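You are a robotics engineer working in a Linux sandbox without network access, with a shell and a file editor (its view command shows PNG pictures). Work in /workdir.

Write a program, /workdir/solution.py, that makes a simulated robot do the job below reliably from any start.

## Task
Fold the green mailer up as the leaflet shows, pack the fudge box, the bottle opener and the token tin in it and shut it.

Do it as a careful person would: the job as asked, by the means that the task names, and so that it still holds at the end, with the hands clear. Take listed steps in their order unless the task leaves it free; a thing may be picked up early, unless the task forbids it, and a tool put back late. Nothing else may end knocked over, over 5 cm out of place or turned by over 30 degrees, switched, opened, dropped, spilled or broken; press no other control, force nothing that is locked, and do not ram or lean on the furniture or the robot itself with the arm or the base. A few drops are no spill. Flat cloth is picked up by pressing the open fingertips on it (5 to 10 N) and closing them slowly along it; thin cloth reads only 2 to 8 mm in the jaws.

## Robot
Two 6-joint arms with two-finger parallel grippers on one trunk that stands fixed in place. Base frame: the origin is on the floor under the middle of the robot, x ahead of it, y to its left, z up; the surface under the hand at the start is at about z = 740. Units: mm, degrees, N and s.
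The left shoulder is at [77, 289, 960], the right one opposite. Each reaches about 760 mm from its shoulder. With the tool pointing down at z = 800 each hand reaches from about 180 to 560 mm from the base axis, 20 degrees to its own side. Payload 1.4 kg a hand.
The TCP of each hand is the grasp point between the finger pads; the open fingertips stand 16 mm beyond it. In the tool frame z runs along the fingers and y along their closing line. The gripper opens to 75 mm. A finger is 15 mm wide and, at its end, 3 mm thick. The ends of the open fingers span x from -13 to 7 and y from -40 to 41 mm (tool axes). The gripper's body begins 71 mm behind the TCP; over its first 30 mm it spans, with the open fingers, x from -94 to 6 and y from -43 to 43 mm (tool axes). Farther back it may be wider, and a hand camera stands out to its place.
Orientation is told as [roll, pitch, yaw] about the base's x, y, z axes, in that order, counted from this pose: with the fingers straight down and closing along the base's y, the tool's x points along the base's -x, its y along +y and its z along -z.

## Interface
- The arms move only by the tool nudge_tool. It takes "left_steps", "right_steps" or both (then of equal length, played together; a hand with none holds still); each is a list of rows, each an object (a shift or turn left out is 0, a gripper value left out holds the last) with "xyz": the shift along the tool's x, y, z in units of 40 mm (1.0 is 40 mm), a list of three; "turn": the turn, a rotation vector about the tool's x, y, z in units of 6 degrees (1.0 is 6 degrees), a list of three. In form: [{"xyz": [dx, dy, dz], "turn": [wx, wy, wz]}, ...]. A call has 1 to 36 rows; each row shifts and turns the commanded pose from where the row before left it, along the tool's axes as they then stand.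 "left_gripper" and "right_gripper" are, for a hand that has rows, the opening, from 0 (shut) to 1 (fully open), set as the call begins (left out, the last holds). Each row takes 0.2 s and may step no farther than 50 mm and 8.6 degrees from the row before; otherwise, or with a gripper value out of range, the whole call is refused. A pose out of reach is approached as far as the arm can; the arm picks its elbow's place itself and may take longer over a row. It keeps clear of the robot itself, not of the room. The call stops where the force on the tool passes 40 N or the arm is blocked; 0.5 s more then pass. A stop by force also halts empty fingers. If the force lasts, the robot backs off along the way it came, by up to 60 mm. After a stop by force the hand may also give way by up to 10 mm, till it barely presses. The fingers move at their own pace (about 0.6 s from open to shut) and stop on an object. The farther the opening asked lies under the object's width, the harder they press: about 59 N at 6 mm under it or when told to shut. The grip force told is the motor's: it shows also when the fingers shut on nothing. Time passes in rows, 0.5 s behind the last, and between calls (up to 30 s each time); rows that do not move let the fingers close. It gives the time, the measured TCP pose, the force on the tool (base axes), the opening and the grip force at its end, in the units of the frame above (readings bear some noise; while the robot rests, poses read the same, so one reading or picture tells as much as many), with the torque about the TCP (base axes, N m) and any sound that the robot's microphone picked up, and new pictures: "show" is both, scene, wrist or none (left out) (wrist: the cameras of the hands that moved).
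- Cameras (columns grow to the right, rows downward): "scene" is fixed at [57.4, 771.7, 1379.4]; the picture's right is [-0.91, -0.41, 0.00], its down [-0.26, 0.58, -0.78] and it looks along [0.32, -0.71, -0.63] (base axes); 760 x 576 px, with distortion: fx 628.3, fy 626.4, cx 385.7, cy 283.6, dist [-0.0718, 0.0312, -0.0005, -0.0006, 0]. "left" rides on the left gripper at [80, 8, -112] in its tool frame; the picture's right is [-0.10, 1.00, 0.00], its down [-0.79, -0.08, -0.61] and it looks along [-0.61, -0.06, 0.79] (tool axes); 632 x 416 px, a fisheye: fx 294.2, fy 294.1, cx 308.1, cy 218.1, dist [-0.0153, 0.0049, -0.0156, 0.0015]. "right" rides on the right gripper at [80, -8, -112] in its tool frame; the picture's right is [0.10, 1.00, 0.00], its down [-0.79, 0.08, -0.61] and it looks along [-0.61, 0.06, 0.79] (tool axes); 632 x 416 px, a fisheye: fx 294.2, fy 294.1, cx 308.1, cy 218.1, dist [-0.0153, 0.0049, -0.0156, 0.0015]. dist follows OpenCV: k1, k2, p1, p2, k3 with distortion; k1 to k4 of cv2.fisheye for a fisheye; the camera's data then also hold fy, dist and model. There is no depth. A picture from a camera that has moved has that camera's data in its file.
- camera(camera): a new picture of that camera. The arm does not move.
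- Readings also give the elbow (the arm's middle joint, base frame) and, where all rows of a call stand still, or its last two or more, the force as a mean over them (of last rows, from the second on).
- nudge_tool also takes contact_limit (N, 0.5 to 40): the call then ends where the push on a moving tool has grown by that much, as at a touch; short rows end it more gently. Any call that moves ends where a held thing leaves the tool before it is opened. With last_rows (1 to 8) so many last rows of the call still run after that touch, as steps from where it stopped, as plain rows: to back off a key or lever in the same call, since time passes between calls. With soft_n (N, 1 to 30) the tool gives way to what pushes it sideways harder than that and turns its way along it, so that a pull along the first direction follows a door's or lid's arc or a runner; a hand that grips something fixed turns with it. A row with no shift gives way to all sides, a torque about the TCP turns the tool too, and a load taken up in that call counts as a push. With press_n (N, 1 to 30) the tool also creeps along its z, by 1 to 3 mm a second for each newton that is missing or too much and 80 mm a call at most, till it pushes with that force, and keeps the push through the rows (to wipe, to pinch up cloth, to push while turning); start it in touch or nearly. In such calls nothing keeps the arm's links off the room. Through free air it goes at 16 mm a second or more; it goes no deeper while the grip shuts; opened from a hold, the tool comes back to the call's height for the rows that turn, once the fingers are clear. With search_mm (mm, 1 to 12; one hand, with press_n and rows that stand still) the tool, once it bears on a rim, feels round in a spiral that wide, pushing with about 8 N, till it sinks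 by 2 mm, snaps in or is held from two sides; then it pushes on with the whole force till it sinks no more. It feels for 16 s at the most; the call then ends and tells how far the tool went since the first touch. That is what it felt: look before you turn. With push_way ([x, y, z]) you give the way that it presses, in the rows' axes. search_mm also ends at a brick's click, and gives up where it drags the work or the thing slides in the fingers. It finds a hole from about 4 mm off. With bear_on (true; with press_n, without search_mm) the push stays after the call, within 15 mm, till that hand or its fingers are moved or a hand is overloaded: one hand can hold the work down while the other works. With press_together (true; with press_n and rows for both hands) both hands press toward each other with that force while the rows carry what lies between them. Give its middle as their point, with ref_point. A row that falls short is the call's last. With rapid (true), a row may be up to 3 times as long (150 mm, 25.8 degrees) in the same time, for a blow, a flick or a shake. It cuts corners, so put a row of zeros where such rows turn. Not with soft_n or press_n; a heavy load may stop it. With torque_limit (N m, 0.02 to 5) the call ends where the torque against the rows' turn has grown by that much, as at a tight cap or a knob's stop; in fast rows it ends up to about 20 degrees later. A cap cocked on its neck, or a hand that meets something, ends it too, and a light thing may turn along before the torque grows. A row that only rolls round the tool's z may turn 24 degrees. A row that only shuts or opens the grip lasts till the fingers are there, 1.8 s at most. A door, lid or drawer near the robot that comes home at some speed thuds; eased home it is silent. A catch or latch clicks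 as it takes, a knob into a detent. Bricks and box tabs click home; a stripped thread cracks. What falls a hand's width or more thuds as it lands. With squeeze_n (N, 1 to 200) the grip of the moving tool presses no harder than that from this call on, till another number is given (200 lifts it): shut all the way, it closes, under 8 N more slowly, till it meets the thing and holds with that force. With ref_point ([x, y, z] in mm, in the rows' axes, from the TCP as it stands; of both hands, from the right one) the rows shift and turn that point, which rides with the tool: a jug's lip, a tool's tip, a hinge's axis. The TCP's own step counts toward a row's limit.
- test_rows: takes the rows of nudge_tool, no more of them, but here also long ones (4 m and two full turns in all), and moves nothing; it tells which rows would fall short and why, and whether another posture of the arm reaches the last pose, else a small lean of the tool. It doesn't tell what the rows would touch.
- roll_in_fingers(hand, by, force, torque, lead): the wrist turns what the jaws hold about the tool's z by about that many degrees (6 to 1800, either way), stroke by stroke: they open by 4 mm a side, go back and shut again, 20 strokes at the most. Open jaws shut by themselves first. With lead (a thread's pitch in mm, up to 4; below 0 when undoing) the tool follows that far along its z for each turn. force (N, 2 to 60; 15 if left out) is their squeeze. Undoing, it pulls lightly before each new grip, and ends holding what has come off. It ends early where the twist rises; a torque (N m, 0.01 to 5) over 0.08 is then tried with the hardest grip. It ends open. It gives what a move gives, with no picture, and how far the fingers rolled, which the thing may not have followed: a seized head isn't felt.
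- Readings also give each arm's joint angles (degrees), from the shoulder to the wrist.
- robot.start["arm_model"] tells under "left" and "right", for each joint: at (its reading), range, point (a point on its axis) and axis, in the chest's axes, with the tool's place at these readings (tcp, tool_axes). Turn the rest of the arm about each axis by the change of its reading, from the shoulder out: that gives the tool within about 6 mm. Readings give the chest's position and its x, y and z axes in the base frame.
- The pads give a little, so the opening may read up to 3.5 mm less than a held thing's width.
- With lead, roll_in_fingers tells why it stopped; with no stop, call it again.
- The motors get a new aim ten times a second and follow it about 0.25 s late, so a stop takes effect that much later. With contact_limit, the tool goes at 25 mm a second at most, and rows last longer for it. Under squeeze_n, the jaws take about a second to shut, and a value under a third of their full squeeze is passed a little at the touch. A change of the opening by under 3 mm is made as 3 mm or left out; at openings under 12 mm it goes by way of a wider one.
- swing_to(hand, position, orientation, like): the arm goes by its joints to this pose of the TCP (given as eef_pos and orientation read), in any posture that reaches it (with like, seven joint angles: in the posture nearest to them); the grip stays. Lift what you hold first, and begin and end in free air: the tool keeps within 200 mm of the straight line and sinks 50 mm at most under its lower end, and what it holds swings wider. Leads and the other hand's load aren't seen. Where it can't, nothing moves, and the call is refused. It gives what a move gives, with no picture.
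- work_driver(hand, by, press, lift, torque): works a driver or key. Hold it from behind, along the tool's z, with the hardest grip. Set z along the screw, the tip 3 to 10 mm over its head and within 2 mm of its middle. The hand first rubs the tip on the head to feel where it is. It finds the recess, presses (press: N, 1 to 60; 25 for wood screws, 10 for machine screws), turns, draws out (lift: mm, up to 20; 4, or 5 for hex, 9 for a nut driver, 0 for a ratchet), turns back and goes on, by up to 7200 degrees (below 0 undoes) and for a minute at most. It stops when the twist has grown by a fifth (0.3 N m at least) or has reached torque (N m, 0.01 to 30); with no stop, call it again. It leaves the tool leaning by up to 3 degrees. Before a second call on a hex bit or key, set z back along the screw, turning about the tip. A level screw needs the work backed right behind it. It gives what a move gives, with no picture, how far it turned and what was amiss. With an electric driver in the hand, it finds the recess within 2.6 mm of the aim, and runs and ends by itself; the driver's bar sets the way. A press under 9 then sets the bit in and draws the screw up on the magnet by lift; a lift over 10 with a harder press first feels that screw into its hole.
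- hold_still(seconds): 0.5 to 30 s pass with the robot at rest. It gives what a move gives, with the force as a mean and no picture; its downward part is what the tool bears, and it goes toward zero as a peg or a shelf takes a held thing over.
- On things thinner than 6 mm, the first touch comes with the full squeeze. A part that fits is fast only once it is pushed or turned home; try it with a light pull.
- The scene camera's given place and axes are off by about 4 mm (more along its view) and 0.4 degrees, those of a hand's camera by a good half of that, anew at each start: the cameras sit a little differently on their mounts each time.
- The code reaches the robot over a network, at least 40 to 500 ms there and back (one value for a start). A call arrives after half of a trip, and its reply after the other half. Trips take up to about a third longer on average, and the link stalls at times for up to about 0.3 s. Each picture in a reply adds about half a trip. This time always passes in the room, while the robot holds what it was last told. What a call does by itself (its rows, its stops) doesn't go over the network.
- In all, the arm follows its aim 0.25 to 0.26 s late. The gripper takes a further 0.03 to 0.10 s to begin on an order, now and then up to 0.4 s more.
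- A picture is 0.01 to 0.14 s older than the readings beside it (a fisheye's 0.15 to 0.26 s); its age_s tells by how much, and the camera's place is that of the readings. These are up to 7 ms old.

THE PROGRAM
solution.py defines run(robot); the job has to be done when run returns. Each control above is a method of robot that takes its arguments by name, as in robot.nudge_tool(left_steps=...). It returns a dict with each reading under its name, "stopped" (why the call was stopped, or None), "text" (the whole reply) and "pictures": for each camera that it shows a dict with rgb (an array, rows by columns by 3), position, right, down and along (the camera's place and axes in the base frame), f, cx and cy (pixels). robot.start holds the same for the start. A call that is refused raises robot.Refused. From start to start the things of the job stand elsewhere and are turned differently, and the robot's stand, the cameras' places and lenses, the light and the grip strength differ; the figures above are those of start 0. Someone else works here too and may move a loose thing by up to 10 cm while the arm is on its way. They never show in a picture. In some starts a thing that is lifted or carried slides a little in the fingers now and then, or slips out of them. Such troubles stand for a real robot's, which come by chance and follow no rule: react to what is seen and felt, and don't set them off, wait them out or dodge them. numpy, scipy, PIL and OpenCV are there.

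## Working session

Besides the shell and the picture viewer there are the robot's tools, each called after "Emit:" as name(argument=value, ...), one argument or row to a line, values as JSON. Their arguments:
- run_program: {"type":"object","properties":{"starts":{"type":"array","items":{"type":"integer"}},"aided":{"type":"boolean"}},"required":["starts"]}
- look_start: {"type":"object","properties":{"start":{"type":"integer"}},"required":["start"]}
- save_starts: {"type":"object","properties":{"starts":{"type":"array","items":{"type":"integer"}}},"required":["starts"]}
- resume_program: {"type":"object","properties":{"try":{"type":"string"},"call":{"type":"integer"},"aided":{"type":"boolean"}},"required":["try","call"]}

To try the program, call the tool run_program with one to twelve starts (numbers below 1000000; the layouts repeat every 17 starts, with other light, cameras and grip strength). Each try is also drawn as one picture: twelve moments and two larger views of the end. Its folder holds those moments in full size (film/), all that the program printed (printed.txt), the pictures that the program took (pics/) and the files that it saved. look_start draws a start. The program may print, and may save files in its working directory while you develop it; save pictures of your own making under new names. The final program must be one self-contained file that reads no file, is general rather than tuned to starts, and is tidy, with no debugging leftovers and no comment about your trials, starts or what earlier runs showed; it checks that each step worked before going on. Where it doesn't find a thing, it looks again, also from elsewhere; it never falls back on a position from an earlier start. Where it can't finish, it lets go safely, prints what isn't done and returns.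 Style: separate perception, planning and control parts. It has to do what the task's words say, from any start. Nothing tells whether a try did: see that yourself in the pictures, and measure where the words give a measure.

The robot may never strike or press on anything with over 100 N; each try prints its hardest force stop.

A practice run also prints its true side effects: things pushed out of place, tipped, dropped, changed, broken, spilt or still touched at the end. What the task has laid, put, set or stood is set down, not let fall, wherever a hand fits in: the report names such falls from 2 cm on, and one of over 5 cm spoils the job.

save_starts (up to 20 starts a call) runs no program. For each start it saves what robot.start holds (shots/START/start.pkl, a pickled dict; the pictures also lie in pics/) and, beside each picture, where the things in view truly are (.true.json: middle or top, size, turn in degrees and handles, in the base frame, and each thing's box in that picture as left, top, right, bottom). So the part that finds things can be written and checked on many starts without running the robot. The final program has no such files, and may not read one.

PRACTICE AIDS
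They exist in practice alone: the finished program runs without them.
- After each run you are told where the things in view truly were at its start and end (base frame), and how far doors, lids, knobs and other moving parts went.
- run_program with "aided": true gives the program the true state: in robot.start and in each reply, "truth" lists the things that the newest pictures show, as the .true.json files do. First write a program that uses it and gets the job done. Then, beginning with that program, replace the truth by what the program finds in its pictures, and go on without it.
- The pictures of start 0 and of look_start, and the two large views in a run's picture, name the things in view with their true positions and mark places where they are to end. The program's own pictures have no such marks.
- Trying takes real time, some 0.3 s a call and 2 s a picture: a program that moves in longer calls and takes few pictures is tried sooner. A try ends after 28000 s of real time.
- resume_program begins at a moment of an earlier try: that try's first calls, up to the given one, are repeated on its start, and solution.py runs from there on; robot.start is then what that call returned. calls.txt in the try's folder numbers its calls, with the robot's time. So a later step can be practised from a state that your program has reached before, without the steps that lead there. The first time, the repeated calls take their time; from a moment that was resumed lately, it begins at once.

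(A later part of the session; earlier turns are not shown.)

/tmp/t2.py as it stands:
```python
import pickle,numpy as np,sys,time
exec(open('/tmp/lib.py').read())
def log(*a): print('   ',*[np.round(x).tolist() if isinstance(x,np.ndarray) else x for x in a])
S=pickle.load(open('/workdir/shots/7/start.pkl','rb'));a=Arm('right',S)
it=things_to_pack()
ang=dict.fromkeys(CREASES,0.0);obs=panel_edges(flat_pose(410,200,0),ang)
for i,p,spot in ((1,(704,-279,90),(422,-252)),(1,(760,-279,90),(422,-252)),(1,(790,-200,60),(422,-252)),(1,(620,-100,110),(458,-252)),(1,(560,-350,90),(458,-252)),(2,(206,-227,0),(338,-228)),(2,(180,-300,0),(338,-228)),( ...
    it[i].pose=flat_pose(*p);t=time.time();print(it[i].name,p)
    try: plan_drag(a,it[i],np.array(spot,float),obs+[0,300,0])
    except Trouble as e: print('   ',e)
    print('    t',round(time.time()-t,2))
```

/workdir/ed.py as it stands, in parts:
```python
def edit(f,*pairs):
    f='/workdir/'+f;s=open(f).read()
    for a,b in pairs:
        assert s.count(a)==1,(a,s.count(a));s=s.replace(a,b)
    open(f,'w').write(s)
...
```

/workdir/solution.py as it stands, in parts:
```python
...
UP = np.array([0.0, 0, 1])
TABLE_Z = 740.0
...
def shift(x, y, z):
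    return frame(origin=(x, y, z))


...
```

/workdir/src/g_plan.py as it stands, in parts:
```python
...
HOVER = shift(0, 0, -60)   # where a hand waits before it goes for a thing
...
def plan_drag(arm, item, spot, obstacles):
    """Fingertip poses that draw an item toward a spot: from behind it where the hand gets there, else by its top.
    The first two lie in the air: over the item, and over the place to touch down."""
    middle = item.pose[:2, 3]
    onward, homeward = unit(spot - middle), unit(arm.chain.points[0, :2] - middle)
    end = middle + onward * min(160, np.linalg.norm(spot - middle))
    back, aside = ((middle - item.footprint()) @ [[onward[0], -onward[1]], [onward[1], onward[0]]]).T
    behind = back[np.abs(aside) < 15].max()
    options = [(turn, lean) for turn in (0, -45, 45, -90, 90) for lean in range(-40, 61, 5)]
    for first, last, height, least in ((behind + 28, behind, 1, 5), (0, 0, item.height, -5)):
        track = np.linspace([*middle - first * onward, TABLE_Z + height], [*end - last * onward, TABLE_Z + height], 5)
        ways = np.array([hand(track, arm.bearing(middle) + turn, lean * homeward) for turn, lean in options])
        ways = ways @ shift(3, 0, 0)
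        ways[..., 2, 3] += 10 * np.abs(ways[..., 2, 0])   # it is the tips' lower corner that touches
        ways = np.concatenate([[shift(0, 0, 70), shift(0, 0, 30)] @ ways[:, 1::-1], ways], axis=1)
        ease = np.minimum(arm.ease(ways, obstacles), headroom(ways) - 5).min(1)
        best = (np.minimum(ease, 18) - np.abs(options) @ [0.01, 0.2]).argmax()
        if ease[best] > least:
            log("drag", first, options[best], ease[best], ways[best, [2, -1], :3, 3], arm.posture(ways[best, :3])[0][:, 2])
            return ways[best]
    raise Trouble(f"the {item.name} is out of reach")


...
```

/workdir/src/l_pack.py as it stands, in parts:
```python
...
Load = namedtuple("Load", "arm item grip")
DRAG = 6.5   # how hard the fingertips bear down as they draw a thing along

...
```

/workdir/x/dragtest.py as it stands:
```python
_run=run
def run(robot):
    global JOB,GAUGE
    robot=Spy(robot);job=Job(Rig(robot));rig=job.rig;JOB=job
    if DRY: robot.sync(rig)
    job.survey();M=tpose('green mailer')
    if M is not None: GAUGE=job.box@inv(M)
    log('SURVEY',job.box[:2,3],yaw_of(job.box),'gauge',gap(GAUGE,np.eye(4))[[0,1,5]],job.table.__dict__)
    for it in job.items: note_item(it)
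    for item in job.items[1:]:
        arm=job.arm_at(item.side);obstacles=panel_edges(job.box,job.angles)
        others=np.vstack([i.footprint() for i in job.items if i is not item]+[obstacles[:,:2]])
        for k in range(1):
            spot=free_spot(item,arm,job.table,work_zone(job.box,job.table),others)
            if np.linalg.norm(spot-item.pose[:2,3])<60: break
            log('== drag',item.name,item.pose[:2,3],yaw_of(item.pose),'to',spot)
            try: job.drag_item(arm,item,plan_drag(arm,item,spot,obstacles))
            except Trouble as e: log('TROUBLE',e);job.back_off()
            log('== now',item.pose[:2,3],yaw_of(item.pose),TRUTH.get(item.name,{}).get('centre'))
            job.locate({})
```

Emit:
run_program(
  starts=[118,135,126,85],
  aided=true,
)

```text
start 118: the program ran to its end; ended at 145 s after 67 calls; force stops 0; side effects: none; picture: runs/061_start118/film.png
truly, at the start (base frame, mm): green mailer middle [448.0, 8.0, 741.0], turned -94.0 degrees; fudge box middle [599.0, 433.0, 748.0], turned 173.0 degrees; green mailer inside top [452.0, 7.0, 743.0], turned -94.0 degrees; bottle opener middle [699.0, -274.0, 748.0], turned -14.0 degrees; token tin middle [587.0, -212.0, 748.0], turned 62.0 degrees; green mailer left front ear middle [367.0, 134.0, 741.0], turned to -0.0 degrees (shut 90.0, open 0.0); green mailer front wall middle [358.0, 13.0, 741.0], turned to -0.0 degrees (shut 90.0, open 0.0); green mailer left outer wall middle [456.0, 137.0, 741.0], turned to -0.0 degrees (shut 90.0, open 0.0); green mailer left wall top middle [459.0, 172.0, 741.0], turned to 0.0 degrees (shut 90.0, open 0.0); green mailer left inner wall middle [461.0, 206.0, 741.0], turned to 0.0 degrees (shut 90.0,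 open 0.0); green mailer left back ear middle [545.0, 123.0, 741.0], turned to 0.0 degrees (shut 90.0, open 0.0); green mailer right front ear middle [351.0, -108.0, 741.0], turned to -0.0 degrees (shut 90.0, open 0.0); green mailer back wall middle [538.0, 2.0, 741.0], turned to -0.0 degrees (shut 90.0, open 0.0); green mailer right outer wall middle [440.0, -122.0, 741.0], turned to -0.0 degrees (shut 90.0, open 0.0); green mailer right inner wall middle [435.0, -191.0, 741.0], turned to 0.0 degrees (shut 90.0, open 0.0); green mailer left lid wing middle [635.0, 106.0, 741.0], turned to 0.0 degrees (shut 90.0, open 0.0)
truly, at the end (base frame, mm): green mailer middle [448.0, 8.0, 741.0], turned -94.0 degrees; fudge box middle [599.0, 433.0, 748.0], turned 173.0 degrees; green mailer inside top [452.0, 7.0, 743.0], turned -94.0 degrees; bottle opener middle [546.0, -374.0, 748.0], turned -9.0 degrees; token tin middle [473.0, -272.0, 748.0], turned -13.0 degrees; green mailer left inner wall middle [461.0, 206.0, 741.0], turned to 0.0 degrees (shut 90.0, open 0.0); green mailer right inner wall middle [435.0, -191.0, 741.0], turned to 0.0 degrees (shut 90.0, open 0.0); green mailer left front ear middle [367.0, 134.0, 741.0], turned to -0.0 degrees (shut 90.0, open 0.0); green mailer left wall top middle [459.0, 172.0, 741.0], turned to 0.0 degrees (shut 90.0, open 0.0); green mailer right wall top middle [437.0, -157.0, 741.0], turned to 0.0 degrees (shut 90.0, open 0.0); green mailer left outer wall middle [456.0, 137.0, 741.0], turned to -0.0 degrees (shut 90.0, open 0.0); green mailer right front ear middle [351.0, -108.0, 741.0], turned to -0.0 degrees (shut 90.0, open 0.0); green mailer right outer wall middle [440.0, -122.0, 741.0], turned to -0.0 degrees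 (shut 90.0, open 0.0); green mailer left back ear middle [545.0, 123.0, 741.0], turned to 0.0 degrees (shut 90.0, open 0.0); green mailer right back ear middle [529.0, -119.0, 741.0], turned to 0.0 degrees (shut 90.0, open 0.0); green mailer front wall middle [358.0, 13.0, 741.0], turned to -0.0 degrees (shut 90.0, open 0.0)
truly, parts that move: green mailer left front ear turns from 90 (shut) to 0 (open) degrees: -0 at the start, -0 to -0 on the way, -0 at the end; green mailer front wall turns from 90 (shut) to 0 (open) degrees: -0 at the start, -0 to -0 on the way, -0 at the end; green mailer left outer wall turns from 90 (shut) to 0 (open) degrees: -0 at the start, -0 to -0 on the way, -0 at the end; green mailer left wall top turns from 90 (shut) to 0 (open) degrees: 0 at the start, 0 to 0 on the way, 0 at the end; green mailer left inner wall turns from 90 (shut) to 0 (open) degrees: 0 at the start, 0 to 0 on the way, 0 at the end; green mailer left back ear turns from 90 (shut) to 0 (open) degrees: 0 at the start, 0 to 0 on the way, 0 at the end; green mailer right front ear turns from 90 (shut) to 0 (open) degrees: -0 at the start, -0 to -0 on the way, -0 at the end; green mailer back wall turns from 90 (shut) to 0 (open) degrees: -0 at the start, -0 to -0 on the way, -0 at the end

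start 135: the program ran to its end; ended at 145 s after 67 calls; force stops 0; side effects: none; picture: runs/061_start135/film.png
truly, at the start (base frame, mm): green mailer middle [448.0, 8.0, 741.0], turned -94.0 degrees; fudge box middle [599.0, 433.0, 748.0], turned 173.0 degrees; green mailer inside top [452.0, 7.0, 743.0], turned -94.0 degrees; bottle opener middle [699.0, -274.0, 748.0], turned -14.0 degrees; token tin middle [587.0, -212.0, 748.0], turned 62.0 degrees; green mailer left front ear middle [367.0, 134.0, 741.0], turned to -0.0 degrees (shut 90.0, open 0.0); green mailer front wall middle [358.0, 13.0, 741.0], turned to -0.0 degrees (shut 90.0, open 0.0); green mailer left outer wall middle [456.0, 137.0, 741.0], turned to -0.0 degrees (shut 90.0, open 0.0); green mailer left wall top middle [459.0, 172.0, 741.0], turned to 0.0 degrees (shut 90.0, open 0.0); green mailer left inner wall middle [461.0, 206.0, 741.0], turned to 0.0 degrees (shut 90.0, open 0.0); green mailer left back ear middle [545.0, 123.0, 741.0], turned to 0.0 degrees (shut 90.0, open 0.0); green mailer right front ear middle [351.0, -108.0, 741.0], turned to -0.0 degrees (shut 90.0, open 0.0); green mailer back wall middle [538.0, 2.0, 741.0], turned to -0.0 degrees (shut 90.0, open 0.0); green mailer right outer wall middle [440.0, -122.0, 741.0], turned to -0.0 degrees (shut 90.0, open 0.0); green mailer right wall top middle [437.0, -157.0, 741.0], turned to 0.0 degrees (shut 90.0, open 0.0); green mailer left lid wing middle [635.0, 106.0, 741.0], turned to 0.0 degrees (shut 90.0, open 0.0)
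truly, at the end (base frame, mm): green mailer middle [448.0, 8.0, 741.0], turned -94.0 degrees; fudge box middle [599.0, 433.0, 748.0], turned 173.0 degrees; green mailer inside top [452.0, 7.0, 743.0], turned -94.0 degrees; bottle opener middle [543.0, -373.0, 748.0], turned -9.0 degrees; token tin middle [483.0, -267.0, 748.0], turned 0.0 degrees; green mailer right inner wall middle [435.0, -191.0, 741.0], turned to 0.0 degrees (shut 90.0, open 0.0); green mailer left inner wall middle [461.0, 206.0, 741.0], turned to 0.0 degrees (shut 90.0, open 0.0); green mailer left front ear middle [367.0, 134.0, 741.0], turned to -0.0 degrees (shut 90.0, open 0.0); green mailer left wall top middle [459.0, 172.0, 741.0], turned to 0.0 degrees (shut 90.0, open 0.0); green mailer right wall top middle [437.0, -157.0, 741.0], turned to 0.0 degrees (shut 90.0, open 0.0); green mailer left outer wall middle [456.0, 137.0, 741.0], turned to -0.0 degrees (shut 90.0, open 0.0); green mailer right front ear middle [351.0, -108.0, 741.0], turned to -0.0 degrees (shut 90.0, open 0.0); green mailer right outer wall middle [440.0, -122.0, 741.0], turned to -0.0 degrees (shut 90.0, open 0.0); green mailer left back ear middle [545.0, 123.0, 741.0], turned to 0.0 degrees (shut 90.0, open 0.0); green mailer right back ear middle [529.0, -119.0, 741.0], turned to 0.0 degrees (shut 90.0, open 0.0); green mailer front wall middle [358.0, 13.0, 741.0], turned to -0.0 degrees (shut 90.0, open 0.0)
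truly, parts that move: green mailer left front ear turns from 90 (shut) to 0 (open) degrees: -0 at the start, -0 to -0 on the way, -0 at the end; green mailer front wall turns from 90 (shut) to 0 (open) degrees: -0 at the start, -0 to -0 on the way, -0 at the end; green mailer left outer wall turns from 90 (shut) to 0 (open) degrees: -0 at the start, -0 to -0 on the way, -0 at the end; green mailer left wall top turns from 90 (shut) to 0 (open) degrees: 0 at the start, 0 to 0 on the way, 0 at the end; green mailer left inner wall turns from 90 (shut) to 0 (open) degrees: 0 at the start, 0 to 0 on the way, 0 at the end; green mailer left back ear turns from 90 (shut) to 0 (open) degrees: 0 at the start, 0 to 0 on the way, 0 at the end; green mailer right front ear turns from 90 (shut) to 0 (open) degrees: -0 at the start, -0 to -0 on the way, -0 at the end; green mailer back wall turns from 90 (shut) to 0 (open) degrees: -0 at the start, -0 to -0 on the way, -0 at the end

start 126: the program ran to its end; ended at 121 s after 57 calls; force stops 0; side effects: none; picture: runs/061_start126/film.png
truly, at the start (base frame, mm): green mailer middle [503.0, -48.0, 741.0], turned 42.0 degrees; fudge box middle [526.0, 233.0, 748.0], turned -97.0 degrees; green mailer inside top [501.0, -45.0, 743.0], turned 42.0 degrees; bottle opener middle [704.0, -279.0, 748.0], turned 90.0 degrees; token tin middle [425.0, -353.0, 748.0], turned -107.0 degrees; green mailer left inner wall middle [356.0, -182.0, 741.0], turned to 0.0 degrees (shut 90.0, open 0.0); green mailer left wall top middle [381.0, -159.0, 741.0], turned to 0.0 degrees (shut 90.0, open 0.0); green mailer left outer wall middle [407.0, -136.0, 741.0], turned to -0.0 degrees (shut 90.0, open 0.0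); green mailer left front ear middle [473.0, -196.0, 741.0], turned to -0.0 degrees (shut 90.0, open 0.0); green mailer left lid wing middle [300.0, 11.0, 741.0], turned to 0.0 degrees (shut 90.0, open 0.0); green mailer left back ear middle [354.0, -64.0, 741.0], turned to 0.0 degrees (shut 90.0, open 0.0); green mailer tuck flap middle [325.0, 148.0, 741.0], turned to -0.0 degrees (shut 90.0, open 0.0); green mailer lid middle [383.0, 84.0, 741.0], turned to -0.0 degrees (shut 90.0, open 0.0); green mailer back wall middle [442.0, 19.0, 741.0], turned to -0.0 degrees (shut 90.0, open 0.0); green mailer front wall middle [564.0, -115.0, 741.0], turned to 0.0 degrees (shut 90.0, open 0.0); green mailer right lid wing middle [464.0, 159.0, 741.0], turned to 0.0 degrees (shut 90.0, open 0.0)
truly, at the end (base frame, mm): green mailer middle [503.0, -48.0, 741.0], turned 42.0 degrees; fudge box middle [526.0, 233.0, 748.0], turned -97.0 degrees; green mailer inside top [501.0, -45.0, 743.0], turned 42.0 degrees; bottle opener middle [553.0, -385.0, 748.0], turned 101.0 degrees; token tin middle [425.0, -353.0, 748.0], turned -107.0 degrees; green mailer left inner wall middle [356.0, -182.0, 741.0], turned to 0.0 degrees (shut 90.0, open 0.0); green mailer left wall top middle [381.0, -159.0, 741.0], turned to 0.0 degrees (shut 90.0, open 0.0); green mailer tuck flap middle [325.0, 148.0, 741.0], turned to -0.0 degrees (shut 90.0, open 0.0); green mailer left outer wall middle [407.0, -136.0, 741.0], turned to -0.0 degrees (shut 90.0, open 0.0); green mailer left front ear middle [473.0, -196.0, 741.0], turned to -0.0 degrees (shut 90.0, open 0.0); green mailer right lid wing middle [464.0, 159.0, 741.0], turned to 0.0 degrees (shut 90.0, open 0.0); green mailer lid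 middle [383.0, 84.0, 741.0], turned to -0.0 degrees (shut 90.0, open 0.0); green mailer left back ear middle [354.0, -64.0, 741.0], turned to 0.0 degrees (shut 90.0, open 0.0); green mailer right back ear middle [533.0, 99.0, 741.0], turned to 0.0 degrees (shut 90.0, open 0.0); green mailer front wall middle [564.0, -115.0, 741.0], turned to 0.0 degrees (shut 90.0, open 0.0); green mailer back wall middle [442.0, 19.0, 741.0], turned to -0.0 degrees (shut 90.0, open 0.0)
truly, parts that move: green mailer left inner wall turns from 90 (shut) to 0 (open) degrees: 0 at the start, 0 to 0 on the way, 0 at the end; green mailer left wall top turns from 90 (shut) to 0 (open) degrees: 0 at the start, 0 to 0 on the way, 0 at the end; green mailer left outer wall turns from 90 (shut) to 0 (open) degrees: -0 at the start, -0 to -0 on the way, -0 at the end; green mailer left front ear turns from 90 (shut) to 0 (open) degrees: -0 at the start, -0 to -0 on the way, -0 at the end; green mailer left lid wing turns from 90 (shut) to 0 (open) degrees: 0 at the start, 0 to 0 on the way, 0 at the end; green mailer left back ear turns from 90 (shut) to 0 (open) degrees: 0 at the start, 0 to 0 on the way, 0 at the end; green mailer tuck flap turns from 90 (shut) to 0 (open) degrees: -0 at the start, -0 to -0 on the way, -0 at the end; green mailer lid turns from 90 (shut) to 0 (open) degrees: -0 at the start, -0 to -0 on the way, -0 at the end

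start 85: the program ran to its end; ended at 123 s after 68 calls; force stops 0; side effects: none; picture: runs/061_start85/film.png
truly, at the start (base frame, mm): green mailer middle [362.0, 49.0, 741.0], turned 65.0 degrees; fudge box middle [244.0, 335.0, 748.0], turned -111.0 degrees; green mailer inside top [359.0, 50.0, 743.0], turned 65.0 degrees; bottle opener middle [499.0, -297.0, 748.0], turned -38.0 degrees; token tin middle [206.0, -227.0, 748.0], turned -25.0 degrees; green mailer left wall top middle [292.0, -100.0, 741.0], turned to 0.0 degrees (shut 90.0, open 0.0); green mailer left inner wall middle [277.0, -131.0, 741.0], turned to 0.0 degrees (shut 90.0, open 0.0); green mailer left outer wall middle [307.0, -69.0, 741.0], turned to -0.0 degrees (shut 90.0, open 0.0); green mailer left front ear middle [391.0, -99.0, 741.0], turned to -0.0 degrees (shut 90.0, open 0.0); green mailer right back ear middle [334.0, 196.0, 741.0], turned to 0.0 degrees (shut 90.0, open 0.0); green mailer back wall middle [281.0, 88.0, 741.0], turned to -0.0 degrees (shut 90.0, open 0.0); green mailer left back ear middle [230.0, -22.0, 741.0], turned to 0.0 degrees (shut 90.0, open 0.0); green mailer right lid wing middle [247.0, 226.0, 741.0], turned to 0.0 degrees (shut 90.0, open 0.0); green mailer lid middle [200.0, 126.0, 741.0], turned to -0.0 degrees (shut 90.0, open 0.0); green mailer right outer wall middle [418.0, 166.0, 741.0], turned to -0.0 degrees (shut 90.0, open 0.0); green mailer right wall top middle [433.0, 198.0, 741.0], turned to 0.0 degrees (shut 90.0, open 0.0)
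truly, at the end (base frame, mm): green mailer middle [362.0, 49.0, 741.0], turned 65.0 degrees; fudge box middle [244.0, 335.0, 748.0], turned -111.0 degrees; green mailer inside top [359.0, 50.0, 743.0], turned 65.0 degrees; bottle opener middle [524.0, -249.0, 748.0], turned -40.0 degrees; token tin middle [206.0, -227.0, 748.0], turned -25.0 degrees; green mailer right wall top middle [433.0, 198.0, 741.0], turned to 0.0 degrees (shut 90.0, open 0.0); green mailer right back ear middle [334.0, 196.0, 741.0], turned to 0.0 degrees (shut 90.0, open 0.0); green mailer right inner wall middle [448.0, 229.0, 741.0], turned to 0.0 degrees (shut 90.0, open 0.0); green mailer right outer wall middle [418.0, 166.0, 741.0], turned to -0.0 degrees (shut 90.0, open 0.0); green mailer left front ear middle [391.0, -99.0, 741.0], turned to -0.0 degrees (shut 90.0, open 0.0); green mailer right lid wing middle [247.0, 226.0, 741.0], turned to 0.0 degrees (shut 90.0, open 0.0); green mailer left inner wall middle [277.0, -131.0, 741.0], turned to 0.0 degrees (shut 90.0, open 0.0); green mailer right front ear middle [495.0, 120.0, 741.0], turned to -0.0 degrees (shut 90.0, open 0.0); green mailer left wall top middle [292.0, -100.0, 741.0], turned to 0.0 degrees (shut 90.0, open 0.0); green mailer back wall middle [281.0, 88.0, 741.0], turned to -0.0 degrees (shut 90.0, open 0.0); green mailer left outer wall middle [307.0, -69.0, 741.0], turned to -0.0 degrees (shut 90.0, open 0.0)
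truly, parts that move: green mailer left wall top turns from 90 (shut) to 0 (open) degrees: 0 at the start, 0 to 0 on the way, 0 at the end; green mailer left inner wall turns from 90 (shut) to 0 (open) degrees: 0 at the start, 0 to 0 on the way, 0 at the end; green mailer left outer wall turns from 90 (shut) to 0 (open) degrees: -0 at the start, -0 to -0 on the way, -0 at the end; green mailer left front ear turns from 90 (shut) to 0 (open) degrees: -0 at the start, -0 to -0 on the way, -0 at the end; green mailer right back ear turns from 90 (shut) to 0 (open) degrees: 0 at the start, 0 to 0 on the way, 0 at the end; green mailer back wall turns from 90 (shut) to 0 (open) degrees: -0 at the start, -0 to -0 on the way, -0 at the end; green mailer left back ear turns from 90 (shut) to 0 (open) degrees: 0 at the start, 0 to 0 on the way, 0 at the end; green mailer right lid wing turns from 90 (shut) to 0 (open) degrees: 0 at the start, 0 to 0 on the way, 0 at the end
```

```bash
cd /workdir; for s in 118 135 126 85; do echo "#### $s"; sed -n '/^== drag/,$p' runs/061_start$s/log.txt | grep -v "^fit\|SEEN\|ERR " | sed 's/T \[[^]]*\] //' | cut -c1-170 | grep -v "95[0-9]\.[0-9]\]\|96[0-9]\.[0-9]\]"; done
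```

```text
#### 118
== drag bottle opener [699.2, -267.9] -8.0 to [458.0, -420.0]
drag 68.75 [-90, 50] 11.77 [[757.2, -228.2, 741.0], [598.2, -328.5, 741.0]] [68.4, 43.6, 41.4]
      call 107.6 tip [715.5, -253.5, 810.8] F [-9.8, 0.8, 2.0] q [-1.0, 61.0, 69.0, 3.0, 88.0, 88.0] lag [-0.3, 1.5, -1.6, -0.9, 0.4, 0.8] None
approach bottle opener 0.6 [-2.1, -0.7, 0.0, 0.0, 0.0, -4.0]
   item err bottle opener [-1.7, -2.3, 0.8] z 748.0 tilt 0
      call 111.2 tip [755.7, -231.4, 742.8] F [-13.5, -0.6, 4.1] q [2.0, 82.0, 44.0, 7.0, 90.0, 90.0] lag [0.3, 1.6, -1.6, -0.6, 0.4, 0.4] None
      call 112.7 tip [757.2, -232.0, 742.2] F [-16.3, -1.2, 12.9] q [2.0, 82.0, 44.0, 7.0, 90.0, 89.0] lag [0.4, 4.5, 0.4, 1.4, 1.3, -0.6] None
112.7 on item [51.2, 48.3, 2.2] lag [-2.7, 2.5, -1.2] w 0.0 F [6, 20] M=[448.0, 8.0, 741.0, -94.0, 0]
      call 116.0 tip [604.1, -335.2, 744.9] F [6.9, 1.8, 0.2] q [-11.0, 54.0, 109.0, -33.0, 81.0, 80.0] lag [-1.0, 0.5, 2.3, 6.3, 1.3, -1.6] None
116.0 dragged [-77.1, -84.4, 4.9] lag [-9.1, 4.1, -3.9] w 0.0 F [5, 7] M=[448.0, 8.0, 741.0, -94.0, 0]
      call 118.3 tip [596.4, -330.3, 832.1] F [-1.6, -0.2, -2.2] q [-11.0, 38.0, 109.0, -14.0, 80.0, 80.0] lag [-0.2, -1.0, -1.4, 1.5, -0.6, 0.3] None
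spot bottle opener 0.61 [543.0, -369.0] -10.0
   item err bottle opener [-5.0, 0.6, -2.2] z 748.0 tilt 0
== now [543.0, -369.0] -10.0 [546.0, -374.0, 748.0]
== drag token tin [586.0, -205.0] 0.0 to [410.0, -384.0]
drag 54.5 [-90, 20] 24.18 [[623.7, -163.2, 741.0], [491.9, -297.2, 741.0]] [68.5, 51.3, 52.7]
      call 129.8 tip [590.9, -193.8, 809.9] F [-9.1, -0.5, -0.0] q [6.0, 52.0, 68.0, 42.0, 88.0, 86.0] lag [-0.4, 1.2, -1.4, -0.5, -0.5, 0.4] None
approach token tin 0.86 [-1.0, -3.0, 0.0, 0.0, 0.0, 0.0]
   item err token tin [-0.5, -1.3, -63.2] z 748.0 tilt 0
      call 133.0 tip [622.3, -166.7, 742.2] F [-6.8, -1.8, 4.5] q [9.0, 68.0, 54.0, 41.0, 90.0, 89.0] lag [0.2, 1.7, 0.2, -0.6, 0.5, 0.3] None
      call 134.4 tip [622.3, -166.9, 742.2] F [-1.8, -1.2, 11.1] q [9.0, 68.0, 55.0, 40.0, 90.0, 89.0] lag [0.2, 4.7, 0.9, 0.4, 1.8, -0.2] None
134.4 on item [37.3, 41.1, 2.2] lag [0.3, 0.7, -1.2] w 0.0 F [2, 11] M=[448.0, 8.0, 741.0, -94.0, 0]
      call 137.7 tip [509.0, -299.9, 743.1] F [8.1, 2.2, 1.4] q [-8.0, 42.0, 108.0, 10.0, 85.0, 73.0] lag [-1.4, 0.5, 1.8, 5.9, 3.9, -2.2] None
137.7 dragged [-76.0, -91.9, 3.1] lag [-18.1, -0.3, -2.1] w 0.0 F [1, 8] M=[448.0, 8.0, 741.0, -94.0, 0]
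      call 140.0 tip [493.0, -298.5, 832.1] F [-0.9, 0.5, -3.1] q [-8.0, 30.0, 102.0, 31.0, 84.0, 73.0] lag [-0.4, -1.1, -1.3, 1.3, -0.4, -0.6] None
spot token tin 0.93 [469.0, -268.0] 0.0
   item err token tin [-3.8, 1.2, 11.8] z 748.0 tilt 0
== now [469.0, -268.0] 0.0 [473.0, -272.0, 748.0]
#### 135
== drag bottle opener [698.4, -267.6] -10.0 to [458.0, -420.0]
drag 68.27 [-90, 50] 11.77 [[755.9, -228.0, 741.0], [597.1, -328.7, 741.0]] [68.8, 44.4, 42.3]
      call 107.1 tip [715.5, -254.6, 809.3] F [-10.0, 0.5, 2.0] q [-1.0, 62.0, 69.0, 3.0, 88.0, 88.0] lag [-0.2, 1.1, -0.8, -1.2, 0.7, 0.8] None
approach bottle opener 0.62 [-2.5, -2.6, 0.0, 0.0, 0.0, -4.0]
   item err bottle opener [-2.4, -3.9, -1.2] z 748.0 tilt 0
      call 110.5 tip [754.2, -233.2, 743.7] F [-13.4, -1.2, 3.7] q [2.0, 81.0, 44.0, 7.0, 90.0, 90.0] lag [0.4, 1.4, -0.7, -1.4, 0.5, 0.3] None
      call 112.0 tip [757.3, -233.7, 743.8] F [-23.2, -1.6, 16.1] q [2.0, 82.0, 44.0, 6.0, 90.0, 90.0] lag [0.4, 4.0, 1.5, 1.1, 1.4, -0.9] None
112.0 on item [50.8, 50.3, 3.8] lag [-4.5, 2.0, -2.8] w 0.0 F [7, 28] M=[448.0, 8.0, 741.0, -94.0, 0]
      call 115.2 tip [601.2, -335.9, 745.5] F [6.4, 2.3, 1.6] q [-12.0, 54.0, 110.0, -33.0, 81.0, 80.0] lag [-1.1, 0.7, 2.4, 5.8, 1.4, -2.0] None
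115.2 dragged [-75.9, -86.7, 5.5] lag [-7.5, 2.9, -4.5] w 0.0 F [5, 6] M=[448.0, 8.0, 741.0, -94.0, 0]
      call 117.7 tip [596.4, -331.5, 833.5] F [-1.8, 0.9, -3.7] q [-12.0, 38.0, 109.0, -14.0, 80.0, 80.0] lag [-0.2, -1.3, -1.0, 1.3, -0.6, 0.0] None
spot bottle opener 0.56 [538.0, -368.0] -8.0
   item err bottle opener [-6.4, 0.6, -0.2] z 748.0 tilt 0
== now [538.0, -368.0] -8.0 [543.0, -373.0, 748.0]
== drag token tin [584.0, -206.0] 0.0 to [398.0, -384.0]
drag 54.49 [-90, 20] 24.22 [[622.8, -165.4, 741.0], [487.0, -295.4, 741.0]] [69.1, 51.7, 53.1]
      call 129.3 tip [589.2, -198.3, 809.1] F [-9.8, -0.7, 0.6] q [5.0, 52.0, 69.0, 42.0, 88.0, 86.0] lag [-0.1, 0.9, -0.8, -0.7, -0.2, 0.7] None
approach token tin 0.86 [0.0, -2.0, 0.0, 0.0, 0.0, 0.0]
   item err token tin [-1.0, -1.3, -63.2] z 748.0 tilt 0
      call 132.8 tip [621.3, -169.0, 743.7] F [-1.6, -1.2, 4.0] q [8.0, 68.0, 54.0, 41.0, 90.0, 89.0] lag [0.4, 1.7, 0.7, -1.3, 0.6, 0.3] None
      call 134.2 tip [620.7, -169.8, 742.5] F [-3.5, -1.8, 12.0] q [8.0, 68.0, 54.0, 41.0, 90.0, 89.0] lag [0.4, 4.4, 1.9, -0.7, 1.9, -0.1] None
134.2 on item [36.7, 38.2, 2.5] lag [2.2, 2.5, -1.5] w 0.0 F [3, 12] M=[448.0, 8.0, 741.0, -94.0, 0]
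      call 137.5 tip [505.4, -296.5, 742.7] F [7.2, 2.6, 1.1] q [-8.0, 41.0, 109.0, 9.0, 85.0, 74.0] lag [-1.4, 0.1, 2.4, 5.7, 3.8, -2.4] None
137.5 dragged [-78.6, -88.5, 2.7] lag [-18.3, -0.8, -1.7] w 0.0 F [2, 7] M=[448.0, 8.0, 741.0, -94.0, 0]
      call 139.8 tip [488.1, -298.6, 831.6] F [-0.7, 1.1, -2.3] q [-8.0, 29.0, 104.0, 31.0, 84.0, 73.0] lag [-0.0, -1.3, -1.0, 1.0, -0.2, -0.2] None
spot token tin 0.91 [480.0, -265.0] 0.0
   item err token tin [-2.2, -1.1, -1.2] z 748.0 tilt 0
== now [480.0, -265.0] 0.0 [483.0, -267.0, 748.0]
#### 126
== drag bottle opener [706.1, -289.8] 92.0 to [422.0, -492.0]
drag 53.76 [-90, 45] 19.74 [[749.8, -255.6, 741.0], [596.7, -364.6, 741.0]] [69.5, 48.6, 47.5]
      call 104.5 tip [712.7, -283.2, 809.0] F [-9.4, 0.8, 1.5] q [-3.0, 59.0, 69.0, 8.0, 89.0, 89.0] lag [-0.2, 0.7, -0.4, -1.0, 0.7, 0.8] None
approach bottle opener 0.66 [-0.2, 5.0, 0.0, 0.0, 0.0, -2.0]
   item err bottle opener [-1.1, -1.5, 0.1] z 748.0 tilt 0
      call 108.0 tip [748.9, -250.8, 742.7] F [-12.1, -0.9, 3.2] q [1.0, 78.0, 48.0, 10.0, 91.0, 92.0] lag [0.2, 1.5, -1.3, -1.1, 0.5, 0.4] None
      call 109.4 tip [750.4, -252.0, 741.5] F [-6.2, -0.7, 10.0] q [1.0, 78.0, 48.0, 10.0, 91.0, 91.0] lag [0.2, 4.3, 0.7, 0.6, 1.2, -0.7] None
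109.4 on item [32.8, -44.5, 1.5] lag [1.4, 0.8, -0.5] w 0.0 F [5, 11] M=[503.0, -48.0, 741.0, 42.0, 0]
      call 112.7 tip [602.7, -364.9, 743.2] F [6.4, 1.7, 1.5] q [-14.0, 52.0, 107.0, -25.0, 81.0, 79.0] lag [-1.0, 0.8, 2.4, 5.5, 2.1, -1.6] None
112.7 dragged [-80.1, 103.2, 3.2] lag [5.2, 6.2, -2.2] w 0.0 F [5, 6] M=[503.0, -48.0, 741.0, 42.0, 0]
      call 114.9 tip [599.7, -362.8, 833.9] F [-0.4, 1.1, -3.1] q [-14.0, 37.0, 106.0, -7.0, 80.0, 79.0] lag [-0.0, -1.2, -0.7, 1.3, -0.6, 0.4] None
spot bottle opener 0.73 [555.9, -390.5] 102.0
   item err bottle opener [-0.0, -1.4, 1.1] z 748.0 tilt 0
== now [555.9, -390.5] 102.0 [553.0, -385.0, 748.0]
#### 85
== drag bottle opener [483.7, -296.1] -36.0 to [458.0, -420.0]
drag 44.05 [0, 0] 25.99 [[489.6, -253.0, 741.0], [458.3, -404.3, 741.0]] [70.0, 69.2, 70.8]
      call 98.0 tip [483.2, -292.2, 810.6] F [-8.0, 0.4, -0.1] q [1.0, 49.0, 70.0, 57.0, 90.0, 3.0] lag [-0.0, 1.2, -0.9, -0.5, 0.3, -0.7] None
approach bottle opener 0.73 [0.4, -2.8, 0.0, 0.0, 0.0, -4.0]
   item err bottle opener [1.7, -0.1, -1.4] z 748.0 tilt 0
      call 101.0 tip [487.7, -257.3, 749.0] F [0.9, -1.0, 5.6] q [5.0, 56.0, 71.0, 49.0, 90.0, 7.0] lag [0.6, 2.3, 0.5, -1.8, -0.2, 0.8] None
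      call 102.4 tip [485.2, -258.9, 743.6] F [-1.2, -1.7, 10.9] q [5.0, 57.0, 71.0, 48.0, 90.0, 7.0] lag [0.6, 3.9, 1.2, -1.8, -0.4, 0.8] None
102.4 on item [-24.9, 31.4, 3.6] lag [1.8, 5.5, -2.6] w 0.0 F [6, 11] M=[362.0, 49.0, 741.0, 65.0, 0]
      call 105.4 tip [468.7, -391.7, 742.2] F [4.5, 6.9, 5.8] q [-13.0, 52.0, 80.0, 42.0, 87.0, -11.0] lag [-2.1, 1.9, 0.2, 0.8, 7.4, -2.5] None
105.4 dragged [47.8, -81.0, 2.2] lag [2.3, -18.3, -1.2] w 0.0 F [6, 10] M=[362.0, 49.0, 741.0, 65.0, 0]
      call 107.6 tip [457.2, -409.0, 828.9] F [-0.6, -0.9, -2.9] q [-14.0, 45.0, 73.0, 58.0, 91.0, -12.0] lag [-0.1, -1.1, -1.7, 1.1, 0.5, -0.7] None
spot bottle opener 0.76 [510.3, -246.8] -42.0
   item err bottle opener [2.5, 4.3, -1.4] z 748.0 tilt 0
== now [510.3, -246.8] -42.0 [524.0, -249.0, 748.0]
== drag token tin [194.0, -226.0] 0.0 to [338.0, -384.0]
drag 0 [0, -40] 13.96 [[192.0, -227.1, 765.4], [299.8, -345.4, 765.4]] [111.8, 115.9, 115.7]
      call 114.8 tip [214.6, -259.2, 834.9] F [0.0, -0.7, 2.4] q [22.0, 35.0, 113.0, 69.0, 95.0, -3.0] lag [0.5, 1.1, 0.2, -0.8, 0.6, -0.8] None
approach token tin 0.32 [-6.0, -1.0, 0.0, 0.0, 0.0, 0.0]
spot token tin 0.32 [188.0, -227.0] 0.0
spot token tin 0.33 [590.0, -616.0] 0.0
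      call 120.6 tip [299.1, -383.5, 949.7] F [4.6, -1.2, 1.6] q [-17.0, 4.0, 103.0, 68.0, 91.0, -14.0] lag [0.0, -0.9, 0.4, -0.5, 0.3, -0.8] None
spot token tin 0.78 [195.0, -226.0] 0.0
== now [195.0, -226.0] 0.0 [206.0, -227.0, 748.0]
```

```bash
cd /workdir && python3 - <<'E'
from ed import edit
edit('src/g_plan.py',('''        track = np.linspace([*middle - first * onward, TABLE_Z + height], [*end - last * onward, TABLE_Z + height], 5)
''','''        start = middle - first * onward
        track = TABLE_Z * UP + [[*middle, item.height], [*start, 32],
                                *np.linspace([*start, height], [*end - last * onward, height], 5)]
'''),
('''        ways = np.concatenate([[shift(0, 0, 70), shift(0, 0, 30)] @ ways[:, 1::-1], ways], axis=1)
''','''        ways[:, 0] = ways[:, 0] @ HOVER
'''))
edit('src/l_pack.py',('DRAG = 6.5 ','DRAG = 6 '))
E
grep -n "def plan_drag" -A26 src/g_plan.py; ./mk -16 0 99 free nodry;  python3 /tmp/t2.py | grep -v "    t "; cat x/dragtest.py >> solution.py
```

```text
108:def plan_drag(arm, item, spot, obstacles):
109-    """Fingertip poses that draw an item toward a spot: from behind it where the hand gets there, else by its top.
110-    The first two lie in the air: over the item, and over the place to touch down."""
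111-    middle = item.pose[:2, 3]
112-    onward, homeward = unit(spot - middle), unit(arm.chain.points[0, :2] - middle)
113-    end = middle + onward * min(160, np.linalg.norm(spot - middle))
114-    back, aside = ((middle - item.footprint()) @ [[onward[0], -onward[1]], [onward[1], onward[0]]]).T
115-    behind = back[np.abs(aside) < 15].max()
116-    options = [(turn, lean) for turn in (0, -45, 45, -90, 90) for lean in range(-40, 61, 5)]
117-    for first, last, height, least in ((behind + 28, behind, 1, 5), (0, 0, item.height, -5)):
118-        start = middle - first * onward
119-        track = TABLE_Z * UP + [[*middle, item.height], [*start, 32],
120-                                *np.linspace([*start, height], [*end - last * onward, height], 5)]
121-        ways = np.array([hand(track, arm.bearing(middle) + turn, lean * homeward) for turn, lean in options])
122-        ways = ways @ shift(3, 0, 0)
123-        ways[..., 2, 3] += 10 * np.abs(ways[..., 2, 0])   # it is the tips' lower corner that touches
124-        ways[:, 0] = ways[:, 0] @ HOVER
125-        ease = np.minimum(arm.ease(ways, obstacles), headroom(ways) - 5).min(1)
126-        best = (np.minimum(ease, 18) - np.abs(options) @ [0.01, 0.2]).argmax()
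127-        if ease[best] > least:
128-            log("drag", first, options[best], ease[best], ways[best, [2, -1], :3, 3], arm.posture(ways[best, :3])[0][:, 2])
129-            return ways[best]
130-    raise Trouble(f"the {item.name} is out of reach")
131-
132-
133-def plan_carry(arm, item, grips, targets, obstacles, bulk=None):
134-    """The grip and the target pose that suit the arm best, or None; bulk is the way the hand has to face at the target."""
bottle opener (704, -279, 90)
    drag 41.12992559521588 (90, 40) 18.473159667119006 [[745.0, -286.0, 741.0], [558.0, -268.0, 741.0]] [83.0, 41.0, 40.0]
bottle opener (760, -279, 90)
    drag 0 (-90, 45) 19.471003710493257 [[760.0, -276.0, 757.0], [600.0, -263.0, 757.0]] [68.0, 42.0, 41.0]
bottle opener (790, -200, 60)
    drag 0 (-90, 60) 10.849364905389166 [[790.0, -197.0, 757.0], [631.0, -219.0, 757.0]] [74.0, 43.0, 41.0]
bottle opener (620, -100, 110)
    drag 51.89277909516093 (-90, 30) 24.116468958827568 [[657.0, -62.0, 741.0], [520.0, -190.0, 741.0]] [83.0, 46.0, 47.0]
bottle opener (560, -350, 90)
    drag 52.98415731525259 (-90, 10) 18.394740365951932 [[599.0, -384.0, 741.0], [476.0, -266.0, 741.0]] [75.0, 51.0, 53.0]
token tin (206, -227, 0)
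    drag 0 (0, -25) 15.744842630886708 [[204.0, -228.0, 762.0], [336.0, -229.0, 762.0]] [117.0, 125.0, 126.0]
token tin (180, -300, 0)
    drag 0 (0, -30) 10.51326059068522 [[177.0, -300.0, 764.0], [323.0, -234.0, 764.0]] [123.0, 132.0, 132.0]
token tin (236, -382, 0)
    drag 0 (-45, -10) 19.94885013242299 [[235.0, -379.0, 759.0], [395.0, -381.0, 759.0]] [128.0, 134.0, 135.0]
token tin (150, -300, 0)
    the token tin is out of reach
fudge box (230, -330, 10)
    drag 0 (-45, -15) 18.94514365490646 [[228.0, -328.0, 759.0], [387.0, -346.0, 759.0]] [128.0, 135.0, 135.0]
token tin (720, -100, 0)
    drag 0 (-90, 45) 25.95224845870804 [[719.0, -97.0, 757.0], [579.0, -175.0, 757.0]] [73.0, 50.0, 50.0]
```

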